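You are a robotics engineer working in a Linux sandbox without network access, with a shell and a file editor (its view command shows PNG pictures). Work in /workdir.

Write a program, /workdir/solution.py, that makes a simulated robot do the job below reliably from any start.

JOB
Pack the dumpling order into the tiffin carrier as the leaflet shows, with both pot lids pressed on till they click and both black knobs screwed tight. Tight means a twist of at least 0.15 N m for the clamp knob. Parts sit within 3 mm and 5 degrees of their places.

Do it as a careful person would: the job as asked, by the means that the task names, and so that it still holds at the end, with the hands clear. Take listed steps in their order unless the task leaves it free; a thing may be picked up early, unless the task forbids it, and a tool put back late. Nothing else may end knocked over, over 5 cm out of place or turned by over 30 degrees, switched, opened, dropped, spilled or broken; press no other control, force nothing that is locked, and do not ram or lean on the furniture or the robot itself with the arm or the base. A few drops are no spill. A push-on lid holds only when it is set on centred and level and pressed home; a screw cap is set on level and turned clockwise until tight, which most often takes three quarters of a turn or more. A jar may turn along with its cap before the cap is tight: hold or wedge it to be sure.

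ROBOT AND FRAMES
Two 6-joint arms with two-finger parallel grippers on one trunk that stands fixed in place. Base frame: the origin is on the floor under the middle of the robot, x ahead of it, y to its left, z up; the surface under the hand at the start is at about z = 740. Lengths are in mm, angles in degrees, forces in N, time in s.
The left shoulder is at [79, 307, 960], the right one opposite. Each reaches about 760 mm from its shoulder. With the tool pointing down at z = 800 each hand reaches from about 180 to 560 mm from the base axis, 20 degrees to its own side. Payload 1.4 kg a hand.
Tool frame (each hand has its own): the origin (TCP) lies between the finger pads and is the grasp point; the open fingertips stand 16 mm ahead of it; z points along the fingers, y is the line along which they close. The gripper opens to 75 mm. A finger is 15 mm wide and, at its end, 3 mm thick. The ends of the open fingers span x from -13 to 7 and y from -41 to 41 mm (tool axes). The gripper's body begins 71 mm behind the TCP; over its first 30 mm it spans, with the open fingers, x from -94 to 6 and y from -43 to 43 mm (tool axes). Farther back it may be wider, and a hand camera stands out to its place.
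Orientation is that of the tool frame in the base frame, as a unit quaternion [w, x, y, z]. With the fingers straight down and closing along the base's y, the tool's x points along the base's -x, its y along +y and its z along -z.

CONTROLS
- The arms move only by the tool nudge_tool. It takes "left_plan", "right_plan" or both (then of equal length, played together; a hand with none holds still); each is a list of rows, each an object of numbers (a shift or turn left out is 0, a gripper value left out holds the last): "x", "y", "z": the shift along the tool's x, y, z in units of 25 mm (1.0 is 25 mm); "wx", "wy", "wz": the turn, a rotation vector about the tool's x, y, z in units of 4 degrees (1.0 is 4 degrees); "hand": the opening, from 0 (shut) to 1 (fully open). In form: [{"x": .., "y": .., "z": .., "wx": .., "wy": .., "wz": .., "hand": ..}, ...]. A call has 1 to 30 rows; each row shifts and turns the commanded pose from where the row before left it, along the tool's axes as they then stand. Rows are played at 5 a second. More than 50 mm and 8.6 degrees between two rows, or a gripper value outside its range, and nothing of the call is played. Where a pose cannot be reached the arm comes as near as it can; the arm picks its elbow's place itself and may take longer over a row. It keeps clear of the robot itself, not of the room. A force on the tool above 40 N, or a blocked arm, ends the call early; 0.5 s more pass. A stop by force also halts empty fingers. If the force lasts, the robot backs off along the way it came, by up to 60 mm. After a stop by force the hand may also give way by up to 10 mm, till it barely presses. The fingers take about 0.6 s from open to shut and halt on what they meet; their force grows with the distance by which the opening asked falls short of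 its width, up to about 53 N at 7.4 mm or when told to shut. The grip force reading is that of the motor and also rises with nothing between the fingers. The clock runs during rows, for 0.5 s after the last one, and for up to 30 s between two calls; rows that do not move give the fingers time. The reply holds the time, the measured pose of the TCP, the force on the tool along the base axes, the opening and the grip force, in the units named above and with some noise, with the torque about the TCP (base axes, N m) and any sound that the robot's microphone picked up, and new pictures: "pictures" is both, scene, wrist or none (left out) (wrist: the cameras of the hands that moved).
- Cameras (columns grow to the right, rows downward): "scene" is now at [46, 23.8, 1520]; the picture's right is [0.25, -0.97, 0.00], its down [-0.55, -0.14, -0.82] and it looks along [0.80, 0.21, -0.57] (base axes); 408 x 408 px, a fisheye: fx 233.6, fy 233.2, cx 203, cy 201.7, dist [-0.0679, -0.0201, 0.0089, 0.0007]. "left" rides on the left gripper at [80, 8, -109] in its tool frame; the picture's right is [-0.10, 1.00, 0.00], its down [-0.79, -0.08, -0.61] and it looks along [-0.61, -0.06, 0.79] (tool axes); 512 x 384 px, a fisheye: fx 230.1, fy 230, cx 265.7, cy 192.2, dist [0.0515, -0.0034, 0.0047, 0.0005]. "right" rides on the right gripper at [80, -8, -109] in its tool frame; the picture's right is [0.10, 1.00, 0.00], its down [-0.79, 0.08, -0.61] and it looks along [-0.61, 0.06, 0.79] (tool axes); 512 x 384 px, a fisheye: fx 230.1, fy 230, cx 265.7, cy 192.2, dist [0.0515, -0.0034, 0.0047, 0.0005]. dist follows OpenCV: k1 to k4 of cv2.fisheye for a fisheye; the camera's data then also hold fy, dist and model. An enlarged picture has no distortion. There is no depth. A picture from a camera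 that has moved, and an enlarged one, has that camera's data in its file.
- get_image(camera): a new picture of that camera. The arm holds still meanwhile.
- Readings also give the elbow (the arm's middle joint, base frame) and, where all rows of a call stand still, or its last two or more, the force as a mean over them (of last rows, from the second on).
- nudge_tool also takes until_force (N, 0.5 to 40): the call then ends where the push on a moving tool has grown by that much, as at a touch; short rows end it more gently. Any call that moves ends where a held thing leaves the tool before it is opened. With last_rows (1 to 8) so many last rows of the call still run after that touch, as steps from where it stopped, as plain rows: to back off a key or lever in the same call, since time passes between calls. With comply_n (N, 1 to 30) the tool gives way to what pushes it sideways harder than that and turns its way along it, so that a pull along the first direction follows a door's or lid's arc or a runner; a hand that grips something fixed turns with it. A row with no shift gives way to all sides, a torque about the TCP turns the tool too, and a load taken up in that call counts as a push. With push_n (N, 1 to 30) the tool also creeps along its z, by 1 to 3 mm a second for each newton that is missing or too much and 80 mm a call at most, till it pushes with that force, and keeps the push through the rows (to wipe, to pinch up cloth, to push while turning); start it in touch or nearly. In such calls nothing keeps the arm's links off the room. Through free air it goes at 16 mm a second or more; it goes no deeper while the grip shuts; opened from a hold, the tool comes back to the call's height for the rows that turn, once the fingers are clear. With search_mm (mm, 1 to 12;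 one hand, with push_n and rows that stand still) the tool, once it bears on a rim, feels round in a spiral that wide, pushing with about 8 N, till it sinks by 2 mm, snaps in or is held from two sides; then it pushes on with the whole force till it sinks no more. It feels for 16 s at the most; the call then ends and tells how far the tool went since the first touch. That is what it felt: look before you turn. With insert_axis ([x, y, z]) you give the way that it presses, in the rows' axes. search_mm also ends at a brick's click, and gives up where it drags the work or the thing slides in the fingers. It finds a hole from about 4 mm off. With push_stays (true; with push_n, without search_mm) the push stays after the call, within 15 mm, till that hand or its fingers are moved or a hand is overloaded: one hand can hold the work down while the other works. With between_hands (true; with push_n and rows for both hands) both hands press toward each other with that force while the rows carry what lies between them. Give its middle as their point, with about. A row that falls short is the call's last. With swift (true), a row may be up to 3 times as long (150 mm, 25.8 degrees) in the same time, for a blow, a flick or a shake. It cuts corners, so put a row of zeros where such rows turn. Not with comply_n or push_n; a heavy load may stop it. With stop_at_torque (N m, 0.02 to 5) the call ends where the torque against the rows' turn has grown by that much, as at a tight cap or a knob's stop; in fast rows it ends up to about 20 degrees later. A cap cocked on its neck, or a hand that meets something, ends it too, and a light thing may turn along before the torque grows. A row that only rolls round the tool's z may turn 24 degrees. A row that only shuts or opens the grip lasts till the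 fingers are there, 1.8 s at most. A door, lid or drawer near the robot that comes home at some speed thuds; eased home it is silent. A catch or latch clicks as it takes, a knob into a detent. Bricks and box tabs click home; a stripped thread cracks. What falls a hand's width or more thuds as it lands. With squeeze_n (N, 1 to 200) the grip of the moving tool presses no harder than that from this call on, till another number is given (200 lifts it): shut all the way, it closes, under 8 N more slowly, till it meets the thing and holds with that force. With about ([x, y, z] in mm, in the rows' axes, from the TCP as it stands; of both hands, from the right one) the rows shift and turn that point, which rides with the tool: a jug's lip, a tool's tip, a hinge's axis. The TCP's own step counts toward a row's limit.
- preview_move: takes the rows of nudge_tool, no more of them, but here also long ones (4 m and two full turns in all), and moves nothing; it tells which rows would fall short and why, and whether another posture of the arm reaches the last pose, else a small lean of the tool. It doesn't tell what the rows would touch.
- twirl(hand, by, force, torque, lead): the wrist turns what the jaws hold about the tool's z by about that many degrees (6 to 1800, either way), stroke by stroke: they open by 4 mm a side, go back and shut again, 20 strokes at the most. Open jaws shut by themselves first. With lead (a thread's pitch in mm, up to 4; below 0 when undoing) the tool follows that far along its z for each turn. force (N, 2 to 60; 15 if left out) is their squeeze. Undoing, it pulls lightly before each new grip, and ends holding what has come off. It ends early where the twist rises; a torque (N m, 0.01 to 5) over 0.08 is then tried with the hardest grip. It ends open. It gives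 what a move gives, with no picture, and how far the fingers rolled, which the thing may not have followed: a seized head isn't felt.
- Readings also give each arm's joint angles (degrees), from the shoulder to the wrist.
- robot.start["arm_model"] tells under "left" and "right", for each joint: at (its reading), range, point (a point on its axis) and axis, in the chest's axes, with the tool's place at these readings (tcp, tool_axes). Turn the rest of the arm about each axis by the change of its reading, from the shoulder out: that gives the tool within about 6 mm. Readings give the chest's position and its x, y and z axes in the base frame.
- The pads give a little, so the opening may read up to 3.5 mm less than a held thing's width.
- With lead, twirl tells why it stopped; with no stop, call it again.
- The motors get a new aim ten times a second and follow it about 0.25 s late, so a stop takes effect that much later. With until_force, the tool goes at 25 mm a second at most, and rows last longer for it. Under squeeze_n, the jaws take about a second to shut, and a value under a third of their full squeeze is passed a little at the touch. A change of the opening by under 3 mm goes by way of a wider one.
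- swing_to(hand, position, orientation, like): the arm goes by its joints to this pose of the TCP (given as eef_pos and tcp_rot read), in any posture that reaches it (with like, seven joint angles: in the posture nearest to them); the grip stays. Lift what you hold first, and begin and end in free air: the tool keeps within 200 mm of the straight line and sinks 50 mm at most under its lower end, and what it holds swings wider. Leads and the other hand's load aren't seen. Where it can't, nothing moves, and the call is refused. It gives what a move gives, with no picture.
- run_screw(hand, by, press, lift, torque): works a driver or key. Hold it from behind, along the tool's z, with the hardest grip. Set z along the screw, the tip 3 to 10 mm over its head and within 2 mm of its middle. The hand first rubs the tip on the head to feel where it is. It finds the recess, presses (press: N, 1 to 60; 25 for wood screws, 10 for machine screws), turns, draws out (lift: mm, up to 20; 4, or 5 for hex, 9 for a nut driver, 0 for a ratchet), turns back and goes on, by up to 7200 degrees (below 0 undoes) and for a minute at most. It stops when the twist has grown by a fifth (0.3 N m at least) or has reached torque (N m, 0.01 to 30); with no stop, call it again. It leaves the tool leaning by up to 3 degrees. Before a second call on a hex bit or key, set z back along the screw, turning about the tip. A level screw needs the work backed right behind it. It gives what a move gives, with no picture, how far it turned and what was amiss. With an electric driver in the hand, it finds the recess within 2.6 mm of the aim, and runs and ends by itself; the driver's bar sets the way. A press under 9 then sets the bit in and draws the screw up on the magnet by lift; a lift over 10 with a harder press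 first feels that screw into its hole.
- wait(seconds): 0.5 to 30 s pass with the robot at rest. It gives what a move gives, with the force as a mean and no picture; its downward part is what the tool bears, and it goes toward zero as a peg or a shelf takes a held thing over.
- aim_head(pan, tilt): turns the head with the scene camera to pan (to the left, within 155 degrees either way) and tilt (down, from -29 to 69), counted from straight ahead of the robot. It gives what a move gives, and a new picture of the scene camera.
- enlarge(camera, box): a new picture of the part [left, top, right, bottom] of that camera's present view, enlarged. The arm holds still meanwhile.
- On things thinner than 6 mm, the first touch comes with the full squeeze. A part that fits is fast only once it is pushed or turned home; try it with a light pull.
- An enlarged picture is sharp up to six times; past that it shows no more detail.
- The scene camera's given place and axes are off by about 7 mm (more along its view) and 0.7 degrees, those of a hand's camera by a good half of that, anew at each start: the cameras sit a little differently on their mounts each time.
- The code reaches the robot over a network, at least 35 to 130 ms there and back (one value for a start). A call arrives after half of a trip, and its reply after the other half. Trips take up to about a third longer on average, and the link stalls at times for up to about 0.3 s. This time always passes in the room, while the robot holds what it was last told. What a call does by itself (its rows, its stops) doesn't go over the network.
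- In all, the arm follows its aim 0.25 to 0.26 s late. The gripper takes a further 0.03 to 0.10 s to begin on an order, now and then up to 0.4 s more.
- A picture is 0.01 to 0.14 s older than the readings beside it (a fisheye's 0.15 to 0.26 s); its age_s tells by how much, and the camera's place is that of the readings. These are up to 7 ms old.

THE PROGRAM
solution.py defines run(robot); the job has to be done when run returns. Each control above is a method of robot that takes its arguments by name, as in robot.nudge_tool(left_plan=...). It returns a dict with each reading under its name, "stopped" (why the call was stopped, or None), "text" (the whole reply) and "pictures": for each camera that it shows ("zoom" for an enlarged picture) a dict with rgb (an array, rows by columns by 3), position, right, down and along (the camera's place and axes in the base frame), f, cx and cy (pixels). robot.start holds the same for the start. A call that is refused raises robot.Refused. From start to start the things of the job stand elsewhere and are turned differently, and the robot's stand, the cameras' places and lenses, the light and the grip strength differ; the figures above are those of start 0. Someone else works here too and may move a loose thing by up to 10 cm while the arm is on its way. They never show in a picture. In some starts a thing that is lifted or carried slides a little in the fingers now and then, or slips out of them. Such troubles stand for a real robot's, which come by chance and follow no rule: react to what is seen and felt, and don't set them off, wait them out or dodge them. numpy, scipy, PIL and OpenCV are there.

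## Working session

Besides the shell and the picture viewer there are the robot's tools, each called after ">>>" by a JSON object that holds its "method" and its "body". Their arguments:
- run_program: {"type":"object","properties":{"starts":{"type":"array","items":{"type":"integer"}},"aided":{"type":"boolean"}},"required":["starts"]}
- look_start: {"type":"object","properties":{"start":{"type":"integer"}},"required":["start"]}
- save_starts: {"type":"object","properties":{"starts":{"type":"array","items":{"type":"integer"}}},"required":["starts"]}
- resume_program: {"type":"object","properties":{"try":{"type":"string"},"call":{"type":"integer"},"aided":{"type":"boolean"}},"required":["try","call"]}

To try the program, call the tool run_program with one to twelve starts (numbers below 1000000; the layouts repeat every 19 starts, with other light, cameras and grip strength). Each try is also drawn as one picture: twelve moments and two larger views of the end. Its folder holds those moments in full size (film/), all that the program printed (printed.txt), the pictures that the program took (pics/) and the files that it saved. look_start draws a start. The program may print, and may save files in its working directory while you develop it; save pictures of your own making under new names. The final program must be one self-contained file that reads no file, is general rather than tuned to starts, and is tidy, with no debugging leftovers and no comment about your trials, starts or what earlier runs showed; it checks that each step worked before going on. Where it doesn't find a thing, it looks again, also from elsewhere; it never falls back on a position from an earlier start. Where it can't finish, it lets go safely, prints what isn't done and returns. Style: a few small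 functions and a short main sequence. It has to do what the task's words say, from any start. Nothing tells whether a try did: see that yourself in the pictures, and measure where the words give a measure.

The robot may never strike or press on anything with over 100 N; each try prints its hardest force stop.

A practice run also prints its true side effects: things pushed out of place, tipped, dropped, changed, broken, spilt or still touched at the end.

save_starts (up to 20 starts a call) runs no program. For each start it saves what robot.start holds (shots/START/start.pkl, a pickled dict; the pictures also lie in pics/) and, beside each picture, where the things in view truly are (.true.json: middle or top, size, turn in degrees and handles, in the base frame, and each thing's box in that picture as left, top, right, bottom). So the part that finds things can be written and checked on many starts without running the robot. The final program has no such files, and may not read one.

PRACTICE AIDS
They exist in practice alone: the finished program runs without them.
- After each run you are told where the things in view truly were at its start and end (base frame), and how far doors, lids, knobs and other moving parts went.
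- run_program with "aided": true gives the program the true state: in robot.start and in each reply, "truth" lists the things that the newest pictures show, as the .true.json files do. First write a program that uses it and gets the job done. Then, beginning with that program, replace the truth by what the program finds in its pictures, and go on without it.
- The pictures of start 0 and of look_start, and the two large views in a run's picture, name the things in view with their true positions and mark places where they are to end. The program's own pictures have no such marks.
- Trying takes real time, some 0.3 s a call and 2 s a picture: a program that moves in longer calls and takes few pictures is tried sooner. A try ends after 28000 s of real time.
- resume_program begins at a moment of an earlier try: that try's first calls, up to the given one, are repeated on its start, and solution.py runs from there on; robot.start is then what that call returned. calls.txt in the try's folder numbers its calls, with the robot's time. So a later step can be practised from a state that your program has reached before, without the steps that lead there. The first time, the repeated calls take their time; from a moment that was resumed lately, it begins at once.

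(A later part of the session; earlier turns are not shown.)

```bash
cd /workdir; cat dev/load.py dev/rec.py dev/xp.py dev/exp.py dev/ed.py dev/js.py dev/v1.py dev/p1.py dev/d1.py dev/c1.py solution.py; ls runs
```

```text
import glob,sys,pickle,time,json
sys.path.insert(0,'/workdir/dev')
for f in sorted(glob.glob('/workdir/src/*.py')): exec(compile(open(f).read(),f,'exec'))
from view import *
np.set_printoptions(precision=2,suppress=True,linewidth=170)
def overlay(view,things,others,scale=2,gain=130):
    im=cv2.resize(np.clip(view.rgb*gain,0,255).astype(np.uint8),None,fx=scale,fy=scale,interpolation=cv2.INTER_CUBIC)
    for t in things:
        p,n,l=view.edges(t,others)
        if len(p)==0: continue
        W=apply(t.T,p); off,cl,sc=view.match(W,n@t.T[:3,:3].T,l,1.5)
        for uv,o,c,s in zip(view.pixels(W),off,cl,sc):
            ok=c>.5 and abs(o)<2*np.hypot(.35/s,.2)+.2
            cv2.circle(im,tuple((((uv+.5)*scale-.5)*16).astype(int)),14,(0,255,255) if ok else (255,0,255),-1,cv2.LINE_AA,4)
    return im
def from_truth(truth):
    out=[]
    for t in truth:
        n=t['name']; c=t['centre']
        k={'carrier frame':'frame','steamed leaf parcel':'parcel','sauce tin':'red tin','sauce pot':'pot','chilli dish':'dish','tin cover':'cover','carrying handle':'handle','sauce pot lid':'lid','parcel tin':'blue tin' if c[1]>100 else 'yellow tin'}.get(n,n)
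        out.append(Thing(k,flat(c[0],c[1],t['foot_top_z'][0],t['yaw'])))
    return out
exec(compile(open('/workdir/dev/rec.py').read(),'rec.py','exec'))
exec(compile(open('/workdir/dev/xp.py').read(),'xp.py','exec'))
"""development only: records calls, saves overlays and checkpoints"""
import os,pickle,time,copy
class Recorder:
    def __init__(s,robot,n=0): s._r=robot; s.start=robot.start; s.Refused=robot.Refused; s.n=n; s.f=open('calls.pkl','wb'); s.t=robot.start.get('time',0)
    def __getattr__(s,name):
        if name.startswith('__'): raise AttributeError(name)
        def f(**k):
            t0=time.time(); r=getattr(s._r,name)(**k); s.n+=1; s.t=r.get('time',s.t)
            pickle.dump((s.n,name,k,{a:b for a,b in r.items() if a!='pictures'},time.time()-t0),s.f); s.f.flush()
            if r.get('stopped'): print('   [%d] stopped:'%s.n,r['stopped'][:110])
            if 'sound' in r['text'].lower() or 'heard' in r['text'].lower(): print('   [%d]'%s.n,[l for l in r['text'].split('\n') if 'sound' in l.lower() or 'heard' in l.lower()])
            return r
        return f
    def __getstate__(s): return {'n':s.n}
    def __setstate__(s,d): s.__dict__.update(d)
def calls(run):
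    out=[]
    with open(glob.glob(f'/workdir/runs/{run}*/calls.pkl')[0],'rb') as f:
        while True:
            try: out.append(pickle.load(f))
            except EOFError: return out
def checkpoint(world,name):
    v=world.__dict__.pop('views',None)
    pickle.dump(world,open(name+".pkl","wb")); world.views=v; pass
def restore(robot,run,name):
    w=pickle.load(open(glob.glob(f'/workdir/runs/{run}*/{name}.pkl')[0],'rb')); R=Recorder(robot,w.robot.n); w.robot=R
    for t in w.things: t.shape=SHAPES[t.kind]
    for a in w.arms: a.robot=R; a.parts[0].shape,a.parts[1].shape=FOREARM_SHAPE,WRIST_SHAPE
    return w
def shot(world,name,views=None,things=None):
    ims=[overlay(v,things or world.things,world.hiders(),1) for v in (views or world.views)]
    H=max(i.shape[0] for i in ims); ims=[np.pad(i,((0,H-i.shape[0]),(0,0),(0,0))) for i in ims]
    cv2.imwrite('%04d_%s.jpg'%(world.robot.n,name),np.hstack(ims)[...,::-1],[1,90])
def tool(x,y,z,heading=0,tilt=0,roll=0):
    return pose((x,y,z),rot(0,0,heading)@rot(0,-tilt,0)@rot(0,0,roll)@DOWN)
fmt=lambda v:'['+' '.join('%.1f'%x for x in v)+']'
def dump(w,a,name):
    vs=[({**{k:x for k,x in v.picture.items() if k!='rgb'},'png':cv2.imencode('.png',v.picture['rgb'])[1]},v.camera.T,v.camera is w.head) for v in w.views if hasattr(v,'picture')]
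    pickle.dump(dict(views=vs,things=[(t.kind,t.T,t is a.held,t.parent.kind if t.parent else None) for t in w.things],arms=[([p.T for p in b.parts],b.width,b is a) for b in w.arms]),open('%04d_%s.look'%(w.robot.n,name),'wb'))
def undump(f):
    d=pickle.load(open(f,'rb')); parts=[]; things=[]
    for Ts,width,me in d['arms']:
        ps=[Thing('part',T) for T in Ts]
        for p,sh in zip(ps,(FOREARM_SHAPE,WRIST_SHAPE,hand_shape(round(width)))): p.shape,p.margin=sh,1.5
        parts+=ps
        if me: hand,wd=ps[2],width
    for k,T,held,par in d['things']:
        t=Thing(k,T,hand if held else None); t.held,t.par=held,par; things.append(t)
        if held and k=='parcel': t.shape=parcel_shape(wd+.5)
    views=[View({**p,'rgb':cv2.imdecode(p['png'],1)},Thing('camera',T,None if sc else hand)) for p,T,sc in d['views']]
    return views,things,things+parts,hand
def hook():
    v0=View.__init__
    def vi(s,p,c): v0(s,p,c); s.picture=p
    View.__init__=vi
    import inspect,traceback
    g=globals(); look0,arrive0,survey0=World.look,Arm.arrive,World.survey
    def look(w,a,free={},close=(),reach=6.):
        h=a.hand.T; old={t:t.local for t in list(free)+([a.pads] if a.held else [])}; sh=look0(w,a,free,close,reach)
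        name='_'.join(f.function for f in inspect.stack(0)[2:0:-1])
        print('[%d] %s %.2f'%(w.robot.n,name,agreement(sh)),a.side[0],fmt(gap(h,a.hand.T)),*[f'| {t.kind} {sh[a.held if t is a.pads else t][0]:.2f} {fmt(gap(np.eye(4) if t is a.pads else T,t.local))}' for t,T in old.items()],
              *['LOW %s %.2f/%d'%(t.kind,*v) for t,v in sh.items() if v[0]<.25 and v[1]>25],flush=True); shot(w,name); dump(w,a,name); return sh
    def arrive(a,G,tol,spots=((0,0,0),),tries=6):
        n=a.robot.n; arrive0(a,G,tol,spots,tries); print('    arrive %d miss %.1f'%(a.robot.n-n,a.miss(G,spots)),fmt(gap(G,a.hand.T)) if a.miss(G,spots)>tol else '')
    def survey(w):
        old={t:t.at for t in w.things}; survey0(w)
        print('[%d] survey'%w.robot.n,len(w.things),w.missing(),*(['new %s %s'%(t.kind,fmt([*t.at,yaw_of(t.T)])) for t in w.things if t not in old] if old else []),*['gone %s %s'%(t.kind,fmt(p)) for t,p in old.items() if t not in w.things],flush=True)
    fu0=World.follow_up
    def fu(w,t,v): p=t.at; fu0(w,t,v); print('   follow_up',t.kind,fmt(p),'->',fmt(t.at))
    World.look,Arm.arrive,World.survey,World.follow_up=look,arrive,survey,fu
    log=open('log.txt','w'); import builtins
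    def pr(*a,**k):
        builtins.print(*a,file=log,flush=True)
        if str(a[0]).startswith(('Setback','Not done','t=','!')): builtins.print(*a)
    g['print']=pr
    def wrapf(name,before=None,after=None):
        f=g[name]
        def h(*a,**k):
            if before: before(*a,**k)
            r=f(*a,**k)
            if after: after(*a,**k)
            return r
        g[name]=h
    def bp(w,step): print('== step',LEAFLET.index(step),step.kind,step.x,flush=True); checkpoint(w,'s%d_%d'%(LEAFLET.index(step),w.robot.n))
    wrapf('pack',bp)
    wrapf('fetch_frame',lambda w:checkpoint(w,'fetch_%d'%w.robot.n))
    wrapf('draw_frame',lambda w,f,p:(print('== draw',fmt([*f.at,yaw_of(f.T)]),'->',fmt(p[-1][:2,3])),checkpoint(w,'draw_%d'%w.robot.n)),lambda w,f,p:print('   frame',fmt([*f.at,yaw_of(f.T)])))
    ih=g['is_home']
    def ih2(w,a,t): r=ih(w,a,t); print('-- home',t.kind,r); return r
    g['is_home']=ih2
    wrapf('take_stock',lambda w:checkpoint(w,'stock_%d'%w.robot.n))
    wrapf('pick_up',lambda w,a,t,gr:print('-- pick',t.kind,fmt([*t.at,yaw_of(t.T)]),a.side,'cost %.1f tilt %.0f'%(gr.cost,180-tilt_of(t.T@gr.pick)),fmt(gr.hold[:3,3]),flush=True),lambda w,a,t,gr:print('   width',a.width))
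    def al(w,a,holder,seat): t=a.held; g['_last']=t
    wrapf('set_down',al,lambda w,a,holder,seat:print('-- lies',_last.kind,fmt([*_last.local[:3,3],yaw_of(_last.local)]),'world',fmt([*_last.at,yaw_of(_last.T)]),flush=True))
def final(w):
    print('t=%.0f calls %d'%(w.robot.t,w.robot.n)); checkpoint(w,'end')
    for t in w.things:
        if t.parent or t.kind=='frame': print('  ',t.kind,fmt([*t.at,yaw_of(t.T)]),fmt([*t.local[:3,3],yaw_of(t.local)]))
ALL=np.array([5,5,5,5,5,5.])
def truth(r,*names):
    for t in r.get('truth') or []:
        if any(n in t['name'] for n in names): print('      T',t['name'],t['centre'],'size',t['size'],'yaw',t['yaw'],'tilt',t.get('tilt'),t.get('foot_top_z'))
def tsnap(w,a,*names): truth(w.robot.get_image(camera=a.side),*names)
def state(a,tag,holder=None):
    r=a.reply; t=a.held
    print('   ',tag,'[%d]'%a.robot.n,'hand',fmt(a.hand.at),'F',r[a.side+'_wrist_force'],'M',r[a.side+'_torque'],'w',a.width,*([fmt((inv(holder.T)@t.T)[:3,3]),'tilt %.1f'%tilt_of(t.T)] if t and holder else []))
hook()
import traceback
def attempt(w,f,*a):
    try: f(*a); return True
    except (Setback,w.robot.Refused) as e:
        print('Setback',e)
    except Exception: print('!',traceback.format_exc()[-600:])
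    try: take_stock(w)
    except Exception: print('!',traceback.format_exc()[-600:])
def brief(r): return [l for l in r['text'].split('\n') if not l.startswith(('left_','right_','chest','head ','time')) or 'torque' in l]
def knob(w,step):
    checkpoint(w,'knob_%d'%w.robot.n)
    thing,way,seat=choose(w,step); fr=w.of_kind('frame')[0]; a=way.arm
    pick_up(w,a,thing,way.grasp); bring(w,a,fr.T@seat)
    rel=lambda:(inv(fr.T)@thing.T)[:3,3]
    def lk(tag): check_held(w,a,close=[(thing.at,80)]); state(a,tag,fr)
    for k in range(3):
        align(w,a,fr,seat,23,.6,close=True); checkpoint(w,'knobover_%d'%w.robot.n)
        for h in (16,12,8,4,0,-4):
            go(a,holding_at(a,shifted(fr.T@seat,h*UP)),3); lk('knob h%d'%h)
            if rel()[2]>132+h+6: break
        checkpoint(w,'knobon_%d'%w.robot.n)
        if rel()[2]<149.5: break
        go(a,shifted(a.hand.T,8*UP),4)
    print(brief(a.reply))
    T=a.true(a.target); room=[x for x in range(0,181,15) if a.room(T@flat(0,0,0,x))>5]; turn=max(x for x in room if all(y in room for y in range(0,x,15))); print('turn',turn)
    for x in range(45,turn+1,45):
        go(a,T@flat(0,0,0,x),20); lk('rolled %d'%x); print(brief(a.reply))
    z=rel()[2]; H=a.hand.T; go(a,shifted(H,9*UP),3); lk('pulled'); go(a,shifted(H,-3*UP),3); lk('back')
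    if rel()[2]>149.5: raise Setback('knob not on')
    checkpoint(w,'knobtwirl_%d'%w.robot.n)
    a.held=None; thing.attach(fr)
    for k in range(14):
        z=rel()[2]; r=w.robot.twirl(hand=a.side,by=270 if k<2 else 720,force=15,torque=.2,lead=lead[0]); a.take(r); a.target,a.command=a.q,a.read; print('twirl',brief(r))
        sh=w.look(a,{thing:np.array([.5,.5,3,.5,.5,0])},[(thing.at,80)]); print('   knob',fmt(rel()),sh[thing],'hand over knob',fmt(apply(inv(fr.T),a.hand.at)-rel()),a.width)
        checkpoint(w,'twirled_%d'%w.robot.n)
        if r['stopped'] or sh[thing][0]<.3: break
        want=pose(thing.at+19.5*UP,a.hand.T[:3,:3])
        if a.miss(want)>1.5: a.move(want,4); print('   re-centred',a.miss(want))
    a.grip(36); go(a,backed(a.hand.T,60),9); a.reset(); sh=w.look(a,{thing:np.array([.5,.5,3,.5,.5,0])},[(thing.at,80)]); print('   knob',fmt(rel()),sh[thing]); thing.local=seat
lead=[1.0]
def experiment(robot):
    w=restore(robot,'022_start7','lidpress_790'); a=w.arms[1]
    for t in w.things:
        if t.kind=='lid': t.local[2,3]=20
        if t.kind in('pot','dish','parcel'): t.local[2,3]=4
    lid=[t for t in w.of_kind('lid')][np.argmin([norm(t.at-a.hand.at) for t in w.of_kind('lid')])]
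    top=pose(lid.at+(10+16)*UP,a.hand.T[:3,:3])
    for d in (4,9,14,20,28):
        a.move(shifted(top,-d*UP),4); state(a,'press %d'%d); print(brief(a.reply))
        if 'snap' in a.reply['text']: break
    go(a,shifted(top,70*UP),9); state(a,'up')
    for k in (14,15):
        for _ in range(2):
            if attempt(w,pack,w,LEAFLET[k]): break
        else: return final(w)
        tsnap(w,w.busy,'cover','handle','frame')
    for k in (16,17): attempt(w,knob,w,LEAFLET[k])
    for a in w.arms: withdraw(w,a)
    final(w)
def sub(name,*pairs):
    import glob
    p=glob.glob('/workdir/src/%s*'%name)[0] if len(name)<3 else '/workdir/dev/'+name
    s=open(p).read()
    for a,b in zip(pairs[::2],pairs[1::2]):
        assert s.count(a)==1,(name,s.count(a),a[:80])
        s=s.replace(a,b)
    open(p,'w').write(s)
def fn(name,start,new,end=None):
    """replaces the def that begins with start (up to the next def/class/constant at the same indent)"""
    import glob,re
    p=glob.glob('/workdir/src/%s*'%name)[0]; s=open(p).read()
    assert s.count(start)==1,(name,s.count(start),start)
    a=s.index(start); ind=len(start)-len(start.lstrip())
    m=re.compile(r'\n\n+ {0,%d}\S'%ind).search(s,a); b=m.start() if m else len(s.rstrip())
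    s=s[:a]+new.strip('\n')+s[b:] if new.strip() else s[:a].rstrip('\n')+s[b:]
    open(p,'w').write(s)
import sys,glob,cv2,numpy as np
run=glob.glob(f'/workdir/runs/{sys.argv[1]}*')[0]; cols=int(sys.argv[2]); fs=[f for p in sys.argv[3:] for f in sorted(glob.glob(f'{run}/*{p}*.jpg'))]
ims=[]
for f in fs:
    im=cv2.imread(f)
    for k in range(0,im.shape[1],512):
        t=im[:,k:k+512].copy(); cv2.putText(t,f.split('/')[-1][:-4],(4,16),0,.5,(0,0,255),1); ims.append(t)
H=max(i.shape[0] for i in ims); out=np.zeros((H*((len(ims)+cols-1)//cols),512*cols,3),np.uint8)
for j,im in enumerate(ims): out[j//cols*H:j//cols*H+im.shape[0],j%cols*512:j%cols*512+im.shape[1]]=im
cv2.imwrite('/workdir/pics/a.png',out); print(len(ims))
from load import *
def crop(view,p,size,out=500,things=(),hid=(),gain=150):
    uv=view.pixels(p); h=view.f[0]*size/2/norm(p-view.camera.at); s=out/(2*h)
    M=np.array([[s,0,out/2-s*uv[0]],[0,s,out/2-s*uv[1]]])
    rgb=view.picture['rgb'] if hasattr(view,'picture') else view.rgb*view.grey
    im=cv2.warpAffine(np.clip(255*(rgb/view.grey*gain/255)**.75,0,255).astype(np.uint8),M,(out,out),flags=cv2.INTER_CUBIC)
    for t in things:
        P,n,l=view.edges(t,hid)
        if len(P)==0: continue
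        W=apply(t.T,P); off,cl,sc=view.match(W,n@t.T[:3,:3].T,l,1.5)
        for q,o,c,k in zip(view.pixels(W),off,cl,sc):
            ok=c>.5 and abs(o)<2*np.hypot(.35/k,.2)+.2
            cv2.circle(im,tuple(((M[:,:2]@q+M[:,2])*16).astype(int)),24,(0,255,255) if ok else (255,0,255),-1,cv2.LINE_AA,4)
    return im
def sheet(ims,cols,f='/workdir/pics/a.png'):
    ims=ims+[ims[0]*0]*(-len(ims)%cols)
    cv2.imwrite(f,np.vstack([np.hstack(ims[k:k+cols]) for k in range(0,len(ims),cols)])[...,::-1])
if __name__=='__main__':
    ims=[]
    for run,ns in [('021_start10',(215,220,229,233,248,272))]:
        for n in ns:
            views,things,hid,hand=undump(glob.glob(f'/workdir/runs/{run}/{n:04d}*.look')[0])
            p=min([t for t in things if t.kind=='parcel'],key=lambda t:norm(t.at-hand.at))
            ims.append(crop(views[0],apply(p.T,(0,0,8)),120,500,things,hid))
    sheet(ims,3)
from load import *
import maps
W=pickle.load(open('/workdir/dev/worlds.pkl','rb'))
class Fake:
    def __init__(s,k): s.start=pickle.load(open(f'/workdir/shots/{k}/start.pkl','rb'))
    def aim_head(s,**k): return s.start
def world(s):
    w=World(Fake(s)); w.things=[Thing(k,T) for k,T in W[s][0]]; w.bounds=tuple(W[s][1:3]); w.ground=ndimage.maximum_filter(W[s][3],25); w.busy=None
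    for a in w.arms: a.target=PARKED
    return w
def desc(way,T):
    return '%s%.1f(t%.0f)'%(way.arm.side[0],way.cost,180-tilt_of(T@way.grasp.pick))
def sim(s):
    w=world(s); fr=w.of_kind('frame')[0]; t0=time.time(); path,blockers=plan_station(w,fr); out=[f's{s} st {path[-1][:2,3].round()} clear:']
    ghosts=[Thing('frame',T) for T in path[::2]]+[Thing('frame',shifted(path[-1],(x,y,0))) for x in (-20,20) for y in (-20,20)]
    while blockers:
        for t in blockers:
            spots=list(itertools.islice(free_spots(w,t,ghosts),12)); goals=[(T,k/4) for k,S in enumerate(spots) for T in alike(t,S)[::(1 if t.shape.period else 2)]]
            way=find_way(w,t,goals)
            if way: out.append(t.kind[:3]+':'+desc(way,t.T)); t.T=goals[way.goal][0]; blockers.remove(t); break
        else: out.append('FAIL %s'%[t.kind for t in blockers]); break
    for a in w.arms:
        try: h=rod_grasp(w,a,fr,path); out.append('rod t%.0f'%(180-tilt_of(h)))
        except Setback as e: out.append('FAIL '+str(e))
    fr.T=path[-1]; im=maps.draw(w.things,*w.bounds,W[s][3],.4,str(s)); out.append('\n   ')
    for kind,hk,x,z in LEAFLET:
        holder=w.of_kind(hk)[0]; best=None
        for t in [t for t in w.of_kind(kind) if not t.parent]:
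            goals=[(holder.T@T,c) for T,c in seats(t,holder,x,z)]; way=find_way(w,t,goals,kind=='knob')
            if way and (not best or way.cost<best[1].cost): best=(t,way,goals)
        if best: t,way,goals=best; out.append(kind[:3]+':'+desc(way,t.T))
        else: out.append('**%s@%s'%(kind,fmt([*t.at[:2],yaw_of(t.T)])))
        t.T=goals[0][0]; t.attach(holder)
    print(*out,'%.0fs'%(time.time()-t0),flush=True); return im
if __name__=='__main__':
    ims=multiprocessing.Pool(2).map(sim,[int(s) for s in sys.argv[1:]] or range(19),1); sheet(ims,4,'b.png')
from load import *
def ld(run,name):
    w=pickle.load(open(glob.glob(f'/workdir/runs/{run}*/{name}.pkl')[0],'rb')); return w
def why(w,arm,thing,T,tool,opening,hold):
    s=thing.T; thing.T=T; poses=backed(T@tool,np.arange(0,120,8.)); q=arm.joints(poses)
    r=(arm.room(poses).min(),clearance(w,arm,q,opening,thing).round(1)); thing.T=s; return r
if __name__=='__main__':
  for run in ('019_start10','019_start2'):
    w=ld(run,'end'); t=[t for t in w.of_kind('parcel') if t.parent][0]; print(run,fmt(t.local[:3,3]),yaw_of(t.local))
    G=grasps('parcel')
    for a in w.arms:
        c=G.cost+strain(a,t.T@G.pick)
        for g in np.argsort(c)[:4]:
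            print(a.side,'%.1f'%c[g],fmt(G.hold[g][:3,3]),'%.0f'%(180-tilt_of(G.hold[g])),*why(w,a,t,t.T,G.pick[g],G.opening[g],G.hold[g]))
from load import *
# the string's position along the parcel, against the view angle, for parcels on the table
def band(view,T,z):
    xs=np.arange(-8,8.01,.25); P=apply(T,box(xs,np.arange(-7,7.1,2),[z])); c=view.colours(view.pixels(P).reshape(len(xs),-1,2))[...,0].mean(1)
    c=c-np.minimum(ndimage.grey_opening(c,29),c); k=c.argmax(); m=c>c[k]/2; return (xs*c*m).sum()/(c*m).sum(),m.sum()*.25,c[k]
out=[]
for f in sorted(glob.glob('/workdir/runs/021*/*.look'))[::2]:
    views,things,hid,hand=undump(f); v=views[0]
    for p in things:
        if p.kind=='parcel' and not p.par and norm(p.at-v.camera.at)<230 and v.shows(apply(p.T,p.shape.corners),15).all():
            if any(h.hides(apply(p.T,[(0,-8,17),(0,8,17)]),v.camera.at).any() for h in hid if h is not p): continue
            s,n=fit([v],[p],hid,{p:level(3,3)},3)[p]
            if s<.8 or n<60: continue
            e=apply(inv(p.T),v.camera.at)-(0,0,15); b=band(v,p.T,15); sg=np.sign(e[0]); out.append((abs(e[0])/e[2],b[0]*sg,b[1],b[2],norm(e)))
out=np.array(out); print(len(out))
for lo,hi in ((0,.2),(.2,.4),(.4,.6),(.6,.8),(.8,1.2),(1.2,3)):
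    m=(out[:,0]>lo)&(out[:,0]<=hi)
    if m.any(): print(lo,hi,m.sum(),np.median(out[m],0),out[m,1].std().round(2))
import os; os.environ['OMP_NUM_THREADS']='1'; os.environ['OPENBLAS_NUM_THREADS']='1'
import sys; sys.path.insert(0,'/workdir/dev')
import load,traceback
exec(compile(open('/workdir/dev/exp.py').read(),'/workdir/dev/exp.py','exec'),load.__dict__)
def run(robot):
    try: load.experiment(robot)
    except Exception:
        t=traceback.format_exc(); load.print(t) if hasattr(load,'print') else 0; print('CRASH',t[-300:])
002_start1
003_start0
004_start0
004_start1
005_start0
006_start0
007_start0
008_start0
008_start17
008_start5
009_start0
010_start0
010_start1
010_start10
010_start11
010_start2
010_start3
010_start4
010_start5
010_start6
010_start7
010_start8
010_start9
011_start12
011_start13
011_start14
011_start15
011_start16
011_start17
011_start18
012_start7
013_start7
014_start13
015_start13
016_start13
017_start7
018_start10
018_start13
018_start2
018_start7
019_start10
019_start13
019_start2
020_start13
021_start10
021_start13
021_start2
021_start7
022_start7
023_start7
```

```bash
cd /workdir/dev; cat maps.py r1.py; export OMP_NUM_THREADS=1 OPENBLAS_NUM_THREADS=1; sed -i "s/find_way(w,t,goals,kind=='knob')/find_way(w,t,goals)/" p1.py; time python3 p1.py; ls -la b.png ../pics/b.png
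```

```text
from load import *
COL={'frame':(150,150,150),'blue tin':(40,110,200),'yellow tin':(220,190,40),'red tin':(200,40,40),'cover':(230,220,180),'handle':(150,90,40),'parcel':(90,150,40),'pot':(230,120,60),'dish':(40,50,140),'lid':(40,200,90),'knob':(10,10,10)}
def draw(things,front,wall,strangers,k=.45,title=''):
    Hh,Ww=int(660*k),int(1200*k); im=np.full((Hh,Ww,3),255,np.uint8)
    px=lambda P:np.c_[(620-P[:,1])*k,(900-P[:,0])*k].round().astype(np.int32)
    v,u=np.indices((Hh,Ww)); X,Y=900-v/k,620-u/k
    i=np.clip(((X-CORNER[0])/CELL).astype(int),0,CELLS[0]-1); j=np.clip(((Y-CORNER[1])/CELL).astype(int),0,CELLS[1]-1)
    im[X<front]=(215,200,170); im[strangers[i,j]>TABLE+1]=(255,180,255)
    for s in (1,-1):
        for r in (489,534,616): cv2.circle(im,tuple(px(np.array([[60,300*s]]))[0].tolist()),int(r*k),(200,200,200),1)
    for t in sorted(things,key=lambda t:t.at[2]):
        for b in t.shape.blocks: cv2.fillConvexPoly(im,cv2.convexHull(px(apply(t.T,b[0]))),COL[t.kind])
    cv2.putText(im,title,(5,18),0,.6,(0,0,0)); im[-1]=0; im[:,-1]=0
    return im
if __name__=='__main__':
    W=pickle.load(open('worlds.pkl','rb'))
    ims=[draw([Thing(k,T) for k,T in W[s][0]],*W[s][1:],k=.4,title=str(s)) for s in range(19)]
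    sheet(ims,4,'a.png')
from p1 import *
w=world(0); w.things=[]; w.ground[:]=TABLE; a=w.arms[0]; a.errors=a.errors*0
def reach(tool,width):
    r=np.arange(450,800,5.); T=shifted(tool,np.c_[60+r,300+0*r,TABLE+0*r]); ok=np.isfinite(strain(a,T))
    if not ok.any(): return 0
    k=np.flatnonzero(ok)[-1]; c=clearance(w,a,a.joints(T[k:k+1]),width,None)[0]
    return r[k] if c>NEAR else -r[k]
for kind in ('pot','knob','parcel'):
  for pitch in (-80,-70,-60,-50,-40,0,30,45,49,53,57):
    out=[(reach(from_above(kind,0,attitude(yaw,pitch,lean)),50),yaw,lean) for yaw in range(0,360,10) for lean in (0,)]
    out2=[(reach(from_above(kind,0,attitude(yaw,pitch,lean)),50),yaw,lean) for yaw in range(0,360,10) for lean in (-10,10)]
    print(kind,pitch,max(out),min(out),max(out2))
for z in (5,12,24):
  for tilt in (40,45,50,55,60,65,70):
    print('rake z',z,tilt,[int(reach(backed(pose((0,0,z),rot(0,-tilt,0)@rot(0,0,roll)@DOWN),16),0)) for roll in (0,30,60,90,105)])
s0 st [420.   0.] clear: par:l0.3(t0) par:r0.3(t0) pot:l0.3(t0) kno:r1.6(t20) kno:r0.3(t0) rod t40 rod t30 
    **blue tin@[787.5 282.0 170.3] par:r0.8(t0) par:l0.8(t0) par:l0.3(t0) yel:r0.7(t10) par:l1.2(t10) par:l2.2(t20) **parcel@[725.4 138.2 -2.7] red:l0.4(t0) dis:r0.3(t0) pot:r0.3(t0) pot:l0.3(t0) lid:r0.3(t0) lid:r1.6(t20) cov:r5.4(t45) han:r1.8(t56) kno:r0.3(t0) kno:r2.3(t30) 6s
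s1 st [422.   0.] clear: par:l0.3(t0) pot:r0.3(t0) pot:r0.4(t0) lid:r0.3(t0) kno:l0.3(t0) kno:l0.6(t0) rod t25 rod t45 
    blu:l1.3(t22) par:l1.1(t0) par:l0.8(t0) par:l0.3(t0) yel:r0.7(t10) par:l1.2(t10) par:l1.7(t20) par:l0.9(t20) red:l0.4(t0) dis:r0.3(t0) pot:r0.3(t0) pot:r1.6(t20) lid:r0.3(t0) lid:r1.6(t20) **cover@[684.4 -185.1 91.4] han:l1.8(t56) kno:l2.3(t30) kno:l0.3(t0) 7s
s2 st [370.   0.] clear: par:l0.3(t0) par:r0.3(t0) pot:r0.3(t0) lid:l0.3(t0) kno:r0.3(t0) rod t30 rod t20 
    blu:l1.4(t22) par:l0.8(t0) par:l0.5(t10) par:r0.3(t0) yel:r0.7(t10) par:l1.1(t0) par:l0.5(t10) par:l0.3(t0) red:l0.3(t0) dis:r0.3(t0) pot:r0.3(t0) pot:r0.4(t0) lid:r0.3(t0) lid:l0.3(t0) cov:r5.2(t38) han:l2.0(t50) kno:r0.3(t0) kno:l1.0(t10) 6s
s3 st [410.   0.] clear: par:l0.3(t0) par:l0.5(t10) pot:r0.3(t0) pot:r1.6(t20) lid:l0.3(t0) kno:r0.3(t0) rod t25 rod t40 
    blu:l1.5(t22) par:l1.1(t0) par:l0.8(t10) par:l0.3(t0) yel:r0.7(t10) par:l1.2(t0) par:l0.8(t0) par:l0.6(t0) red:l1.1(t20) dis:r0.3(t0) pot:r0.3(t0) pot:r1.2(t0) lid:r0.3(t0) lid:l0.3(t0) cov:r4.0(t45) han:l2.0(t50) kno:r0.3(t0) kno:l0.3(t0) 6s
s4 st [409.   0.] clear: par:l0.3(t0) par:r1.7(t30) par:r0.3(t0) pot:r0.6(t0) kno:l0.4(t0) kno:l0.3(t0) rod t30 rod t30 
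    blu:l1.3(t22) par:r0.7(t10) par:l0.7(t10) par:l0.3(t0) yel:r0.7(t10) par:r0.8(t0) par:l0.8(t0) par:l1.4(t20) red:l0.3(t0) dis:r1.0(t10) pot:r0.3(t0) pot:r1.1(t0) lid:r0.3(t0) lid:r1.3(t10) cov:r6.9(t45) han:l1.8(t56) kno:l1.6(t20) kno:l0.3(t0) 7s
s6 st [466. -15.] clear: par:r1.7(t30) pot:r0.3(t0) pot:r0.3(t0) kno:l0.4(t0) kno:r0.3(t0) rod t35 rod t55 
    **blue tin@[738.0 298.5 87.1] par:r1.2(t10) par:l1.2(t10) par:l0.5(t10) yel:r0.9(t14) par:l1.7(t20) par:l1.7(t20) par:l1.0(t20) red:l0.9(t14) dis:r0.9(t0) pot:r0.3(t0) pot:r1.6(t20) lid:r0.4(t0) lid:r1.6(t20) **cover@[724.4 -240.4 89.6] han:l4.2(t73) kno:r0.8(t0) kno:l1.0(t10) 9s
s7 st [370.  -0.] clear: par:r0.3(t0) par:l0.3(t0) pot:r0.3(t0) dis:r0.3(t0) lid:r0.3(t0) kno:r0.3(t0) rod t20 rod t30 
    blu:l0.9(t14) par:r0.5(t10) par:l0.5(t10) par:l0.3(t0) yel:r0.7(t10) par:l1.2(t10) par:l0.5(t10) par:l1.4(t20) red:l0.3(t0) dis:r0.3(t0) pot:r0.3(t0) pot:r0.4(t0) lid:r0.3(t0) lid:r0.6(t0) cov:r5.8(t38) han:l1.1(t40) kno:r0.3(t0) kno:l0.3(t0) 9s
s5 st [370.   0.] clear: par:l0.3(t0) par:r0.7(t10) pot:r0.3(t0) kno:l0.3(t0) kno:r0.3(t0) rod t20 rod t20 
    blu:l0.9(t14) par:r0.5(t10) par:l0.5(t10) par:l0.3(t0) yel:r0.7(t10) par:l1.1(t0) par:l0.5(t10) **parcel@[429.4 489.9 87.5] red:l0.3(t0) dis:r0.3(t0) pot:r0.3(t0) **pot@[667.3 3.4 0.0] lid:r0.3(t0) lid:r0.6(t0) cov:r3.1(t30) han:l0.8(t32) kno:r0.3(t0) kno:l0.3(t0) 27s
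s8 st [385.  30.] clear: par:l2.0(t0) pot:r0.3(t0) lid:r0.3(t0) kno:r0.3(t0) rod t30 rod t35 
    blu:l0.9(t14) par:l0.8(t0) par:l0.5(t10) par:l0.3(t0) yel:r0.7(t10) par:l0.9(t0) par:l0.5(t10) par:l1.4(t20) red:l0.3(t0) dis:r0.3(t0) pot:r0.3(t0) pot:r1.3(t0) lid:r0.3(t0) lid:r1.2(t10) cov:r4.2(t38) han:l1.1(t40) kno:r0.3(t0) kno:l0.3(t0) 9s
s9 st [416.   0.] clear: par:l0.3(t0) pot:r0.5(t0) pot:r0.3(t0) dis:r0.3(t0) lid:l0.8(t0) kno:l0.8(t0) rod t25 rod t45 
    blu:l1.6(t20) par:l1.1(t0) par:l0.8(t0) par:l0.3(t0) yel:r0.7(t10) par:l1.2(t10) par:l1.4(t10) par:l0.9(t20) red:l0.4(t0) dis:r0.3(t0) pot:r0.3(t0) pot:r1.5(t0) lid:r0.3(t0) lid:l0.3(t0) **cover@[686.6 -117.5 92.0] han:l1.1(t40) kno:l2.1(t20) kno:l0.3(t0) 10s
s10 st [412.   0.] clear: par:l0.3(t0) par:r0.9(t20) pot:l0.3(t0) lid:r0.6(t0) kno:l1.4(t10) kno:l0.3(t0) rod t35 rod t35 
    blu:l2.3(t31) par:r0.8(t0) par:l0.8(t0) par:l0.3(t0) yel:r0.7(t10) par:r0.8(t0) par:l0.8(t0) par:l2.4(t30) red:l0.3(t0) dis:r0.3(t0) pot:r0.3(t0) pot:l0.3(t0) lid:r0.3(t0) lid:r1.4(t10) cov:r6.4(t45) han:l1.4(t48) kno:l1.7(t20) kno:l0.3(t0) 10s
s11 st [410.   0.] clear: par:l0.8(t0) pot:l0.6(t0) pot:r0.3(t0) dis:r0.3(t0) lid:r0.3(t0) kno:r2.3(t30) rod t20 rod t45 
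    blu:l3.6(t22) par:l1.1(t0) par:l0.8(t10) par:l0.3(t0) yel:r0.7(t10) par:l1.2(t0) par:l0.8(t0) par:l1.7(t30) red:l0.3(t0) dis:r0.3(t0) pot:r0.3(t0) pot:l0.3(t0) lid:r0.3(t0) lid:r1.3(t10) **cover@[679.3 -91.6 87.5] han:l1.4(t48) kno:r2.3(t30) kno:l2.8(t38) 12s
s13 st [460.   0.] clear: par:l1.2(t20) pot:r1.1(t10) lid:r0.3(t0) kno:r0.3(t0) kno:r0.3(t0) rod t45 rod t40 
    blu:l2.1(t31) par:l1.2(t10) par:l1.2(t10) par:l0.5(t10) yel:r0.9(t14) par:l1.3(t10) par:l1.7(t20) par:l3.5(t45) red:l0.7(t10) dis:r1.3(t10) pot:r0.3(t0) pot:r1.6(t20) lid:r0.4(t0) lid:r1.6(t20) **cover@[738.5 -252.7 90.3] han:l2.6(t55) kno:r0.7(t0) kno:r2.3(t30) 11s
s12 st [370.   0.] clear: par:l0.3(t0) pot:r0.3(t0) pot:l0.3(t0) kno:r0.3(t0) kno:r0.3(t0) rod t20 rod t25 
    **blue tin@[676.4 314.2 141.4] par:r0.8(t0) par:l0.5(t10) par:l0.3(t0) yel:r0.7(t10) par:l1.1(t0) par:l0.5(t10) par:l3.5(t45) red:l0.3(t0) dis:r0.3(t0) pot:r0.3(t0) pot:l0.3(t0) lid:r0.3(t0) lid:r1.0(t10) cov:r4.0(t38) han:l1.4(t35) kno:r0.3(t0) kno:r1.6(t20) 18s
s14 st [370. -30.] clear: par:r0.3(t0) pot:r0.3(t0) pot:r0.3(t0) lid:l0.3(t0) kno:l0.3(t0) rod t20 rod t25 
    blu:l1.7(t28) par:r0.5(t10) par:l0.5(t10) par:l0.3(t0) yel:r0.7(t10) par:l1.1(t0) par:l0.8(t0) par:l0.3(t0) red:l0.3(t0) dis:r0.3(t0) pot:r0.3(t0) pot:r0.3(t0) lid:r0.3(t0) lid:l0.3(t0) cov:r4.2(t38) han:l1.4(t35) kno:r0.3(t0) kno:l0.3(t0) 7s
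s15 st [417.  15.] clear: par:l0.3(t0) par:l0.3(t0) pot:r1.7(t20) lid:r0.3(t0) kno:l0.3(t0) rod t30 rod t45 
    **blue tin@[737.0 429.7 177.9] par:l1.1(t0) par:l0.7(t10) par:l0.3(t0) yel:r0.7(t10) par:l1.7(t20) par:l2.2(t20) par:l5.1(t38) red:l0.3(t0) dis:r0.4(t0) pot:r0.3(t0) pot:r1.6(t20) lid:r0.3(t0) lid:r1.6(t20) cov:r5.6(t38) han:l2.0(t50) kno:r0.3(t0) kno:l0.3(t0) 7s
s16 st [416.   0.] clear: par:l0.3(t0) par:l0.7(t10) par:l1.3(t0) pot:r0.3(t0) pot:r0.3(t0) kno:r0.3(t0) rod t30 rod t25 
    blu:l2.1(t31) par:l1.1(t0) par:l0.8(t0) par:l0.3(t0) yel:r0.7(t10) par:l1.2(t10) par:l3.0(t20) **parcel@[664.5 28.0 90.5] red:l0.3(t0) dis:r0.3(t0) pot:r0.3(t0) pot:r1.5(t0) lid:r0.3(t0) lid:r1.5(t10) **cover@[696.9 -298.1 88.5] han:l2.4(t57) kno:r0.3(t0) kno:l0.3(t0) 9s
s17 st [430.  15.] clear: par:l0.3(t0) pot:l0.3(t0) rod t20 rod t20 
    blu:l0.7(t10) par:l1.1(t0) par:l0.8(t0) par:l0.3(t0) yel:r0.7(t10) par:l1.2(t10) par:l2.1(t0) par:l1.7(t30) red:l0.3(t0) dis:r0.7(t0) pot:r0.3(t0) pot:l0.3(t0) lid:r0.3(t0) lid:l0.6(t0) cov:r5.3(t38) han:l1.4(t35) kno:r0.4(t0) kno:r2.3(t30) 8s
s18 st [465.  30.] clear: par:l0.3(t0) pot:r2.8(t38) pot:r0.3(t0) kno:l0.3(t0) kno:r0.4(t0) rod t35 rod t50 
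    blu:l2.1(t31) par:l1.2(t10) par:l0.8(t0) par:l0.5(t10) yel:r1.3(t22) par:l1.2(t10) par:l1.2(t10) par:l2.2(t30) red:l0.7(t0) dis:r1.6(t20) pot:r0.8(t0) pot:r2.3(t30) lid:r0.9(t0) lid:r2.3(t30) **cover@[758.8 -149.8 93.8] han:l2.3(t50) kno:r1.2(t10) kno:l0.7(t0) 6s
-rw-r--r-- 1 agent agent 98720 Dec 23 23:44 ../pics/b.png
real	1m36.126s
user	3m4.842s
sys	0m0.421s
ls: cannot access 'b.png': No such file or directory
```

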